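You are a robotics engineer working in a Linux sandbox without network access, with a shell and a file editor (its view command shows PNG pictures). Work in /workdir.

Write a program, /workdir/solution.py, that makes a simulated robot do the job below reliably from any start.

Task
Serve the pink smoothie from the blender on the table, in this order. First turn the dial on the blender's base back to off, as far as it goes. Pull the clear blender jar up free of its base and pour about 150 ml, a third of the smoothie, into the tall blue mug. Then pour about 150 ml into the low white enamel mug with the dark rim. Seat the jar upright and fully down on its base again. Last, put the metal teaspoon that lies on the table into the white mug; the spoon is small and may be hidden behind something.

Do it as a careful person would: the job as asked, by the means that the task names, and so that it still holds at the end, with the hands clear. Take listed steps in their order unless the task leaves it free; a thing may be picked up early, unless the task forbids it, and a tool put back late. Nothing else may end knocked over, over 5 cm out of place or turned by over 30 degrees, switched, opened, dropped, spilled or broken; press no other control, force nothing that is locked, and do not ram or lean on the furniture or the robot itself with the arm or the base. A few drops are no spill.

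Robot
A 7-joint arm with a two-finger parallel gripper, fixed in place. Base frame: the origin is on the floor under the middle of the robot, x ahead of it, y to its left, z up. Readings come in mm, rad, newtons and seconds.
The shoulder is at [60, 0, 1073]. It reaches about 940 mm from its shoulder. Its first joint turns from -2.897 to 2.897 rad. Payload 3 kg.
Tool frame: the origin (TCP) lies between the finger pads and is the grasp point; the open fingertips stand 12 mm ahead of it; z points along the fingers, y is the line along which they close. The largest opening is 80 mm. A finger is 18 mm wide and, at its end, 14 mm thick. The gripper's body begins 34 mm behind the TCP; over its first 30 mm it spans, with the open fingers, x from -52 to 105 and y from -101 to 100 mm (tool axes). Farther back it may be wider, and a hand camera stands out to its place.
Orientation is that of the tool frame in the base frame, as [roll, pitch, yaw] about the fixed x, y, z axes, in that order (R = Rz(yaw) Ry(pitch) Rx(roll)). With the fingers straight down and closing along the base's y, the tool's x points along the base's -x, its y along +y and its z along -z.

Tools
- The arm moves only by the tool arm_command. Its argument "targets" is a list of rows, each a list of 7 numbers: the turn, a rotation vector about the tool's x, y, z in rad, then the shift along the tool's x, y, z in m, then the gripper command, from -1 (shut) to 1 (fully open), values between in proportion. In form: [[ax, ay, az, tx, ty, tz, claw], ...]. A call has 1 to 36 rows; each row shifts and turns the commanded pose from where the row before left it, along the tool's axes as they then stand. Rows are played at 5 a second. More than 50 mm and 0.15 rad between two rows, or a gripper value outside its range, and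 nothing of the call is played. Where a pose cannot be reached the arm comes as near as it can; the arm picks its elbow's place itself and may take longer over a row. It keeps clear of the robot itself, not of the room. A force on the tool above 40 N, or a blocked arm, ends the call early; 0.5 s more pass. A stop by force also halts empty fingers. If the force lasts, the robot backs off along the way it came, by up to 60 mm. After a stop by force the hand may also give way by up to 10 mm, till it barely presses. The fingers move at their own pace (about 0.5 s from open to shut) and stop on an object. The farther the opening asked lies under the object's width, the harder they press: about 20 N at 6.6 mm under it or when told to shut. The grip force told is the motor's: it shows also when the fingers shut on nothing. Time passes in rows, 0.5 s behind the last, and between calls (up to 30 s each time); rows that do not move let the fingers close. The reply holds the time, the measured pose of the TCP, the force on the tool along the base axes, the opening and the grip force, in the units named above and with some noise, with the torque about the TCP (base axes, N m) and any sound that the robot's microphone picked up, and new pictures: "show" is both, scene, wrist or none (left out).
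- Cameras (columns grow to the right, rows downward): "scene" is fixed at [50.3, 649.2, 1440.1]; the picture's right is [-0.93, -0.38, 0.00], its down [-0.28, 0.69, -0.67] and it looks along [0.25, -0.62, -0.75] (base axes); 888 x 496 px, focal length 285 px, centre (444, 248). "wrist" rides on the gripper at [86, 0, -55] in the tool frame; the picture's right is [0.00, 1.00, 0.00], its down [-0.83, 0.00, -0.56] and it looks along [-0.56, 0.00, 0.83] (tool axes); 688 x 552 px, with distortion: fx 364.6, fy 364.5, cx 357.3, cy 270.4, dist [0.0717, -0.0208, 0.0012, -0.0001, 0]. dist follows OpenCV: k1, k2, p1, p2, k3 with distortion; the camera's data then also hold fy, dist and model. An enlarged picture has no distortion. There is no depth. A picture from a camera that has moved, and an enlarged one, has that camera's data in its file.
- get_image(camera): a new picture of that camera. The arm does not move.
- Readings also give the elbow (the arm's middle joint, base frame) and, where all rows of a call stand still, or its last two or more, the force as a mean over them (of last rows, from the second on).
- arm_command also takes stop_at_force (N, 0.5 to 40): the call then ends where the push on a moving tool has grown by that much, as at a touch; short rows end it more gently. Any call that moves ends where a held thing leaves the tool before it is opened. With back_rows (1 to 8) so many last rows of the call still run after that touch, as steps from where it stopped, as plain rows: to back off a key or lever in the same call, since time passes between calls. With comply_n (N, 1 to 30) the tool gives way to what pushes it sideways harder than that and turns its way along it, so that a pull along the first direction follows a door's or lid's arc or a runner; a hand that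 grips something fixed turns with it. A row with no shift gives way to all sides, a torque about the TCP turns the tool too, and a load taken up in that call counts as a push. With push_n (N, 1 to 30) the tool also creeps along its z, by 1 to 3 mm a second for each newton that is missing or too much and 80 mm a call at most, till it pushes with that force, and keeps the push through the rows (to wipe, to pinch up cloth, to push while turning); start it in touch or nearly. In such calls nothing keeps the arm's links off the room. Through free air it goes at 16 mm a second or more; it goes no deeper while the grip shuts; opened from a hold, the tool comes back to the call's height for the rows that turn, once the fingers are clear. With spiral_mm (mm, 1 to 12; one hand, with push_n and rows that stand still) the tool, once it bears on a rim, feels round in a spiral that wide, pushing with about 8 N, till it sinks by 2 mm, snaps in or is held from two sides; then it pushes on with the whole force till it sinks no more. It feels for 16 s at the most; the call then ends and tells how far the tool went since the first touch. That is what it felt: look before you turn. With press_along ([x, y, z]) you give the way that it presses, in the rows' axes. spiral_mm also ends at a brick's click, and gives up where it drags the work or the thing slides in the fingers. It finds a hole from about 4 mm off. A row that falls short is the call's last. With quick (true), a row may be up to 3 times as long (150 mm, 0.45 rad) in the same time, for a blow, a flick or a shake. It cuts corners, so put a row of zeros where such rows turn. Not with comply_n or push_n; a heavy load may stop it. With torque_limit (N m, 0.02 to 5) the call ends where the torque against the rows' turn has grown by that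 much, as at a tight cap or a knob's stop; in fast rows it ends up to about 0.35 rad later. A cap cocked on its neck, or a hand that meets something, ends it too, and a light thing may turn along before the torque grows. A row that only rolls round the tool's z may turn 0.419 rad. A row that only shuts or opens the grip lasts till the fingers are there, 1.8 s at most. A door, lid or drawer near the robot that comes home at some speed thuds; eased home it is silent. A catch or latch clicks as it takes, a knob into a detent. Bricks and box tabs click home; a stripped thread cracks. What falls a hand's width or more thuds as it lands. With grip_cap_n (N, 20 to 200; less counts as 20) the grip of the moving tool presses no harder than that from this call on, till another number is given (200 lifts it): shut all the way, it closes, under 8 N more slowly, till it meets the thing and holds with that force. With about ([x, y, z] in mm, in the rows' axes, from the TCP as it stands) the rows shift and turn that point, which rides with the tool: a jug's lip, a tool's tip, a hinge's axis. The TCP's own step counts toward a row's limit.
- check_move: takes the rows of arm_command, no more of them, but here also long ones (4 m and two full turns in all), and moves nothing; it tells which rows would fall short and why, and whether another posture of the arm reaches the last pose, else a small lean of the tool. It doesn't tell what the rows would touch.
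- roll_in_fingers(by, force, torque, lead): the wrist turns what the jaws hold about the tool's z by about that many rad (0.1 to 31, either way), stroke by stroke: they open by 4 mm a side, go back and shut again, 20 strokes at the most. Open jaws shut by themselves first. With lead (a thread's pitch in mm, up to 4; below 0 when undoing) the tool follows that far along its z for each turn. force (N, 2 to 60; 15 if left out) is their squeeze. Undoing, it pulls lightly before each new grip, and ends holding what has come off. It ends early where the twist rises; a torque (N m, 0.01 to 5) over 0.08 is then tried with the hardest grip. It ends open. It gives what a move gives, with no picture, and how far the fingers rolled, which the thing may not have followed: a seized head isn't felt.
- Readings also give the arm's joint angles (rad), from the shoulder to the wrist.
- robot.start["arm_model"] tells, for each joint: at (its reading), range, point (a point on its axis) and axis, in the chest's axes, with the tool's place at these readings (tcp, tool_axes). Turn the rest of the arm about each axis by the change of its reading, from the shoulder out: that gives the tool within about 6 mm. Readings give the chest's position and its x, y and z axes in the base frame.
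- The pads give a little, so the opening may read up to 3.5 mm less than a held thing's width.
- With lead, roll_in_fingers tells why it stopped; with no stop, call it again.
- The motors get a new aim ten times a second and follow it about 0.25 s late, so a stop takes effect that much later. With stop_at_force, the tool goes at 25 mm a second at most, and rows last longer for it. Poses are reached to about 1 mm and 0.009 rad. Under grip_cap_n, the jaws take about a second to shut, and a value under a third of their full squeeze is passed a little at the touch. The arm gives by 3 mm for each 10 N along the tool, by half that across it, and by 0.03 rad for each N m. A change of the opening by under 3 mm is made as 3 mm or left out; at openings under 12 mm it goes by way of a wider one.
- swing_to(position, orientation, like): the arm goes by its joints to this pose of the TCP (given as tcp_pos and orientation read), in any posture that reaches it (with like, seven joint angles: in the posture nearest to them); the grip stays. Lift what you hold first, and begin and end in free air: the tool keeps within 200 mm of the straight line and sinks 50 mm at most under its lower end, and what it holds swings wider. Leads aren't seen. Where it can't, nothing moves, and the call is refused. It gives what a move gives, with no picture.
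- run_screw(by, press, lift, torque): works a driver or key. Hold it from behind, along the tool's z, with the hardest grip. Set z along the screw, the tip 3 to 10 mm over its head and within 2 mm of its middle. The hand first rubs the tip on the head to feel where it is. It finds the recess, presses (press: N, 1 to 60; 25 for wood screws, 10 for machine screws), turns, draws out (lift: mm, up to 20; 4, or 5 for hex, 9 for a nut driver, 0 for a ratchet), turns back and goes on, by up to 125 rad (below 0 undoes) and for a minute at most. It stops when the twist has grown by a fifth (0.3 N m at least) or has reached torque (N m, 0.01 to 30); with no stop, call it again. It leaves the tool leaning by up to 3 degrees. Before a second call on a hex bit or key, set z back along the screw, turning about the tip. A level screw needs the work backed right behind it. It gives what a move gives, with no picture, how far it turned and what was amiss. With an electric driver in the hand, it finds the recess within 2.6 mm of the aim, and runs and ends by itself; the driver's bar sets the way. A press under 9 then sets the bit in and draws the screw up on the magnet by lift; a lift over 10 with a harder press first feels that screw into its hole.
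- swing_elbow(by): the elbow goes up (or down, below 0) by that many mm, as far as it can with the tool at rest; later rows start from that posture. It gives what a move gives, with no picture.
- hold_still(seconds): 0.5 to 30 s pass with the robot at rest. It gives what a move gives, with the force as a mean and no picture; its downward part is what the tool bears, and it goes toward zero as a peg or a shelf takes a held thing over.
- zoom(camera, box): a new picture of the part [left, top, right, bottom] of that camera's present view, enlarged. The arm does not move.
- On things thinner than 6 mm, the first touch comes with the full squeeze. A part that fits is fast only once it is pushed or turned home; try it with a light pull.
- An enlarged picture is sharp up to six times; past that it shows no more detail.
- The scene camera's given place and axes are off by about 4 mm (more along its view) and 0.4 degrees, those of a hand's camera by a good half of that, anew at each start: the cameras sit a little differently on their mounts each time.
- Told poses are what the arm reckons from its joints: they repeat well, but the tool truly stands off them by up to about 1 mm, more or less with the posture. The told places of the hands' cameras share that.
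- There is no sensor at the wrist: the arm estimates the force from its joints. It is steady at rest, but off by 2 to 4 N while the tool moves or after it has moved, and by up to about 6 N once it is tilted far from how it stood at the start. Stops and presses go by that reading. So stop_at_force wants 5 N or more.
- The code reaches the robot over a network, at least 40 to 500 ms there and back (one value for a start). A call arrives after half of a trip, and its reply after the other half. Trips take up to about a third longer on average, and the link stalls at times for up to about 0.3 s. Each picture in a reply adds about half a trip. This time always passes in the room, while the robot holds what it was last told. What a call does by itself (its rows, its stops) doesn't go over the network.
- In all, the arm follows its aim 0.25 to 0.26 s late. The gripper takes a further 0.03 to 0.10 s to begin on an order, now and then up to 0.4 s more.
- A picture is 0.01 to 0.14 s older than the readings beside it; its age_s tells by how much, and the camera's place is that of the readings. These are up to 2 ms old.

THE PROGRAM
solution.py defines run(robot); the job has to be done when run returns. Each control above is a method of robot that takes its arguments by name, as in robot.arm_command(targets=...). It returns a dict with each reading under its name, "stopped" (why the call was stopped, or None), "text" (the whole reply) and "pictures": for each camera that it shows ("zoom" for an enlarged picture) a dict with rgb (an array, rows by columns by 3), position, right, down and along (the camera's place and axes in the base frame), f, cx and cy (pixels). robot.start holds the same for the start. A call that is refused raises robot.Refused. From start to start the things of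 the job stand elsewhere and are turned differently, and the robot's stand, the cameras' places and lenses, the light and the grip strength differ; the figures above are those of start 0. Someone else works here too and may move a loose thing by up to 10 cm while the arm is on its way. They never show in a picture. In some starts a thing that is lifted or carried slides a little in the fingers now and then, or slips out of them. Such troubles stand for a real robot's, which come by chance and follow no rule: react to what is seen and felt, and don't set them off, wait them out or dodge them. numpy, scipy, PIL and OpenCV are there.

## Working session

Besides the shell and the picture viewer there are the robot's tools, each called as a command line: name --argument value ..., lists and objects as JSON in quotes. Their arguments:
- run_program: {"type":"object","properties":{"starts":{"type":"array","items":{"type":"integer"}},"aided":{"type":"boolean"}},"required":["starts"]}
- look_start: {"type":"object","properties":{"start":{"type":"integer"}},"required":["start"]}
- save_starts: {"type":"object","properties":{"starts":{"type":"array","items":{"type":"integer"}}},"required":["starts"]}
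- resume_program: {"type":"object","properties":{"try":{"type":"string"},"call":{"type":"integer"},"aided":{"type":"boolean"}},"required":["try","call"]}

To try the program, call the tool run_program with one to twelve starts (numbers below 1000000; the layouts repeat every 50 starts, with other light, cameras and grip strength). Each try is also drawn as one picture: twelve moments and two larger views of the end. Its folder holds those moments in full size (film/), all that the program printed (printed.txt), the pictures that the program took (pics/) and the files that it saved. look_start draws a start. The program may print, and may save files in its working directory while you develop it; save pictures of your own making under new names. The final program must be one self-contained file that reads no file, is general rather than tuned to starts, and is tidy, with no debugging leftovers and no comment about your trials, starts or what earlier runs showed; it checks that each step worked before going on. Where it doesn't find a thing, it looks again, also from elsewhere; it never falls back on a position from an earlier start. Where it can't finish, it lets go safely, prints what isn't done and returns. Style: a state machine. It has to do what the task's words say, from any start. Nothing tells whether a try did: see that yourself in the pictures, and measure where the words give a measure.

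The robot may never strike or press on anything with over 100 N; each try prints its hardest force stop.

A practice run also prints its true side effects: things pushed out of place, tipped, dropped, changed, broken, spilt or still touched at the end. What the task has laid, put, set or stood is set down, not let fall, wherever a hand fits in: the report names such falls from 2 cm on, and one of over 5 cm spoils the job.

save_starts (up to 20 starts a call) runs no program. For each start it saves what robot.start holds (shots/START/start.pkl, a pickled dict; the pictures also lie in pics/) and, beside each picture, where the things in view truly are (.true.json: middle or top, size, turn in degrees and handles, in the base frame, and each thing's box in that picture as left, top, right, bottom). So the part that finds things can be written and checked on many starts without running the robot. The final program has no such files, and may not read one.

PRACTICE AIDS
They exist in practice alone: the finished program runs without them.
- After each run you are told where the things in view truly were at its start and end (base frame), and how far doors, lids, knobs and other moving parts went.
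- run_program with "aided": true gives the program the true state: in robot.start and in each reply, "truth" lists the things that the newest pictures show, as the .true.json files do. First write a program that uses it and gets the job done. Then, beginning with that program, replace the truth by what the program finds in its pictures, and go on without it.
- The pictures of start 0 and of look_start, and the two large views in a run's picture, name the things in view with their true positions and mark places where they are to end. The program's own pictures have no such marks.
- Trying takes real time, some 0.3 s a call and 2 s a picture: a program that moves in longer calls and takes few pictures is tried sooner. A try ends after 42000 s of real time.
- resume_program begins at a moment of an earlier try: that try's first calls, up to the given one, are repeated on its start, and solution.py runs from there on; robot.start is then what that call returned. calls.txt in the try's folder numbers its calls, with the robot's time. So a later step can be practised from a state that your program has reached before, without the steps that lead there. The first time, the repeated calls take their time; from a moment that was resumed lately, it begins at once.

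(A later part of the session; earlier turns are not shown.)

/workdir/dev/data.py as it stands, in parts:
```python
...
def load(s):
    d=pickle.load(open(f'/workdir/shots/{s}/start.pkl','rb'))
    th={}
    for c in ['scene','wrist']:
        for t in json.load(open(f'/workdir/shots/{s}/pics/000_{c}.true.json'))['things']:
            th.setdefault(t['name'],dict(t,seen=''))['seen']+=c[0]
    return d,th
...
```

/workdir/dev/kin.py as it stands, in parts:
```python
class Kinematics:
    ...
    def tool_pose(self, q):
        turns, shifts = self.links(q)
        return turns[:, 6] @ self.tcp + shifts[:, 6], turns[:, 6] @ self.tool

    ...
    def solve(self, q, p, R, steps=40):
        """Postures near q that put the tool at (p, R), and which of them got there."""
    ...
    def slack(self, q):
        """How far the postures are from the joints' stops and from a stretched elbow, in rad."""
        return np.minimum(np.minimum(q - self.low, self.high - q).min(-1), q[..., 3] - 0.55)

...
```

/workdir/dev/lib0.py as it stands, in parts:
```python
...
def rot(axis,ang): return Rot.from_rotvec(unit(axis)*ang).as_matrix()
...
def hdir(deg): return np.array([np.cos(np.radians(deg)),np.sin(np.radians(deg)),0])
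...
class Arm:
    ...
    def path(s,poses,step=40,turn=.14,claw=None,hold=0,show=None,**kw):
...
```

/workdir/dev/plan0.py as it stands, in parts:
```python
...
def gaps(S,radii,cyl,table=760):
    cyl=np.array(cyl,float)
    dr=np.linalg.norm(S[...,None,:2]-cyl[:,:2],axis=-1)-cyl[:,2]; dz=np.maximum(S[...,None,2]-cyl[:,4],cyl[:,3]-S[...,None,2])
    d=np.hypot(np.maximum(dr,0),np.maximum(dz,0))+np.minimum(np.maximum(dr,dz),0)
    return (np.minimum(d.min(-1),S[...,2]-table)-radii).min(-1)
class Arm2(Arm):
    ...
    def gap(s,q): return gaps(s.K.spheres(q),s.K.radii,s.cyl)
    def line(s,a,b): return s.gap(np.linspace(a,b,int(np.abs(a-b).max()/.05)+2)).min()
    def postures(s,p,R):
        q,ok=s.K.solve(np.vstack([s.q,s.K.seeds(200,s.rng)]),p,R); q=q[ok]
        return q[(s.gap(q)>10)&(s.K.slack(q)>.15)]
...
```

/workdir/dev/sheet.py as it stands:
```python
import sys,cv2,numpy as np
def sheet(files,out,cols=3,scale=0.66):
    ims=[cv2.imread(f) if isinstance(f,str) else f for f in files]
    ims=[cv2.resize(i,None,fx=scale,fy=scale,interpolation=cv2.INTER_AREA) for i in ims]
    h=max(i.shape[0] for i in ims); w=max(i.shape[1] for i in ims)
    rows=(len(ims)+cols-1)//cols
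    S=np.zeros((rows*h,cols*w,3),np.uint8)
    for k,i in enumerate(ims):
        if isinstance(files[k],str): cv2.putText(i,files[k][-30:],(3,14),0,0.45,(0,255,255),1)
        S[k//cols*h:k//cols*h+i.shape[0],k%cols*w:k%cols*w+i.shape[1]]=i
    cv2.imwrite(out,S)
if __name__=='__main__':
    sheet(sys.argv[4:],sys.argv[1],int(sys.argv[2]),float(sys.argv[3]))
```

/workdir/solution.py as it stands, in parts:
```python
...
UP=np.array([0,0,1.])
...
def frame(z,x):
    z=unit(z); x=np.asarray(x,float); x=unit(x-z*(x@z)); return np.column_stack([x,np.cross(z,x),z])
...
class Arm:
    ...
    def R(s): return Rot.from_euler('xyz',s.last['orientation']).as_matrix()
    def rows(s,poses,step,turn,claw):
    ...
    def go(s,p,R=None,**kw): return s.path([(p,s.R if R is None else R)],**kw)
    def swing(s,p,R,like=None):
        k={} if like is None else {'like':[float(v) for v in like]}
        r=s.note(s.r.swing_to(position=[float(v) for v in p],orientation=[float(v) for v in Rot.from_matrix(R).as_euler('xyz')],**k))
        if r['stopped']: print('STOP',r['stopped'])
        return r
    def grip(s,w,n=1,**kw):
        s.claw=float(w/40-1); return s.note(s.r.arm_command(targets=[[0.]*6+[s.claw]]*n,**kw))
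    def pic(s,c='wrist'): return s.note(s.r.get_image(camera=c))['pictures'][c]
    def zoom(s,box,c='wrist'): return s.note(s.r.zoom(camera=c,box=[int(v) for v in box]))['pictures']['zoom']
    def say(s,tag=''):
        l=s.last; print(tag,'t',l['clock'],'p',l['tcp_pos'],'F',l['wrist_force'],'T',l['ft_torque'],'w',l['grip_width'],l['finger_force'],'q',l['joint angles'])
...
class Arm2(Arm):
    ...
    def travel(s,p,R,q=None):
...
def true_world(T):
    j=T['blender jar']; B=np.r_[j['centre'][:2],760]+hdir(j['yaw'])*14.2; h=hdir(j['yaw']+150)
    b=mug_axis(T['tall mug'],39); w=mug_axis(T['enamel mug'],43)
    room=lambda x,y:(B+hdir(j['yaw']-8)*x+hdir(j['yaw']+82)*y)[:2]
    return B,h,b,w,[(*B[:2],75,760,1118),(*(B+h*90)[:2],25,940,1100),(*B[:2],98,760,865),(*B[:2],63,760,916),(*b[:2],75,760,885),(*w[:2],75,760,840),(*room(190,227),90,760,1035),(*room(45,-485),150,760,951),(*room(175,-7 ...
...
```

run_program --starts '[0]' --aided true

```text
start 0: the program ran to its end; ended at 37 s after 19 calls; force stops 0; side effects: blender jar is still touched; picture: runs/006_start0/film.png
truly, at the start (base frame, mm): blender dial middle [502.0, 413.0, 821.0], turned to 60.0 degrees (shut 0.0, open 60.0); blender jar middle [476.0, 498.0, 1006.0], turned 8.0 degrees; tall mug middle [325.0, 295.0, 823.0], turned 169.0 degrees; enamel mug middle [322.0, 652.0, 800.0], turned 88.0 degrees; coffee spoon middle [341.0, 433.0, 767.0], turned -81.0 degrees
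truly, at the end (base frame, mm): blender jar middle [458.0, 506.0, 1032.0], turned 9.0 degrees; tall mug middle [325.0, 295.0, 823.0], turned 169.0 degrees; enamel mug middle [322.0, 652.0, 800.0], turned 88.0 degrees; cordless blender middle [490.0, 500.0, 838.0], turned 8.0 degrees; white cap middle [685.0, 715.0, 1029.0], turned 20.0 degrees; lid middle [765.0, 515.0, 988.0], turned 50.0 degrees; blender lid middle [485.0, 710.0, 777.0], turned 0.0 degrees; gallon jug middle [680.0, 727.0, 891.0], turned 20.0 degrees; clear bag middle [665.0, 425.0, 808.0]
truly, parts that move: blender dial turns from 0 (shut) to 60 (open) degrees: 60 at the start, 60 to 60 on the way, 60 at the end
421, 1.803, -0.846]
{'name': 'blender jar', 'centre': [476.0, 498.0, 1006.0], 'size': [177.0, 148.0, 223.0], 'yaw': 8.0, 'tilt': 0, 'foot_top_z': [895.0, 1118.0], 'handles': [[394.0, 539.0, 1022.0]]}
at t 8.0 p [394.6, 539.0, 1059.5] F [-3.2, -0.7, 1.1] T [0.04, 0.11, 0.21] w 48.0 0.0 q [1.335, 0.503, 0.031, 1.791, -1.47, 1.71, -0.84]
shut t 9.6 p [394.4, 539.1, 1059.6] F [-3.7, 0.4, 1.6] T [0.05, 0.12, 0.27] w 16.0 20.2 q [1.335, 0.504, 0.033, 1.785, -1.463, 1.712, -0.846]
1 t 11.0 p [394.4, 539.0, 1059.7] F [-3.6, -0.3, -2.7] T [0.1, 0.13, 0.23] w 16.0 20.0 q [1.335, 0.504, 0.033, 1.785, -1.463, 1.712, -0.846]
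[]
2 t 12.6 p [394.9, 537.9, 1062.0] F [-3.1, -0.3, -3.6] T [-0.11, 0.23, 0.31] w 16.0 20.1 q [1.333, 0.499, 0.031, 1.789, -1.464, 1.712, -0.843]
[]
4 t 14.2 p [394.6, 538.8, 1064.4] F [-2.4, 0.4, -3.5] T [-0.15, 0.33, 0.23] w 16.0 20.3 q [1.335, 0.494, 0.031, 1.792, -1.471, 1.71, -0.845]
[]
{'name': 'blender jar', 'centre': [475.0, 499.0, 1008.0], 'size': [177.0, 148.0, 223.0], 'yaw': 8.0, 'tilt': 2, 'foot_top_z': [893.0, 1123.0], 'handles': [[393.0, 540.0, 1027.0]]}
7 t 15.9 p [395.6, 537.9, 1066.0] F [-0.4, -1.1, -6.8] T [0.0, 0.17, 0.36] w 16.0 19.2 q [1.332, 0.487, 0.031, 1.796, -1.47, 1.705, -0.846]
[]
10 t 17.7 p [396.6, 537.4, 1068.4] F [4.3, -1.5, -9.0] T [0.07, 0.05, 0.19] w 16.0 19.9 q [1.333, 0.492, 0.031, 1.784, -1.463, 1.717, -0.853]
[]
15 t 19.7 p [394.6, 538.8, 1074.1] F [2.9, -3.4, -11.3] T [0.16, 0.02, 0.34] w 16.0 19.9 q [1.335, 0.483, 0.033, 1.784, -1.464, 1.719, -0.866]
[]
{'name': 'blender jar', 'centre': [474.0, 499.0, 1017.0], 'size': [177.0, 148.0, 223.0], 'yaw': 8.0, 'tilt': 2, 'foot_top_z': [901.0, 1133.0], 'handles': [[393.0, 540.0, 1037.0]]}
25 t 22.2 p [392.1, 540.0, 1088.3] F [0.6, -1.1, -5.1] T [0.4, -0.04, 0.41] w 16.0 20.0 q [1.337, 0.457, 0.035, 1.789, -1.473, 1.719, -0.878]
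[]
50 t 25.6 p [394.6, 539.5, 1110.6] F [-3.6, -0.8, -3.6] T [0.3, 0.16, 0.55] w 16.0 19.8 q [1.333, 0.431, 0.035, 1.777, -1.473, 1.726, -0.927]
[]
{'name': 'blender jar', 'centre': [458.0, 506.0, 1032.0], 'size': [177.0, 148.0, 223.0], 'yaw': 9.0, 'tilt': 17, 'foot_top_z': [892.0, 1172.0], 'handles': [[384.0, 544.0, 1074.0]]}
 t 36.5 p [394.6, 539.5, 1110.6] F [-3.8, -0.9, -2.8] T [0.34, 0.13, 0.56] w 16.0 20.2 q [1.335, 0.431, 0.035, 1.777, -1.473, 1.726, -0.927]
{'name': 'blender jar', 'centre': [458.0, 506.0, 1032.0], 'size': [177.0, 148.0, 223.0], 'yaw': 9.0, 'tilt': 17, 'foot_top_z': [892.0, 1172.0], 'handles': [[384.0, 544.0, 1074.0]]}
```

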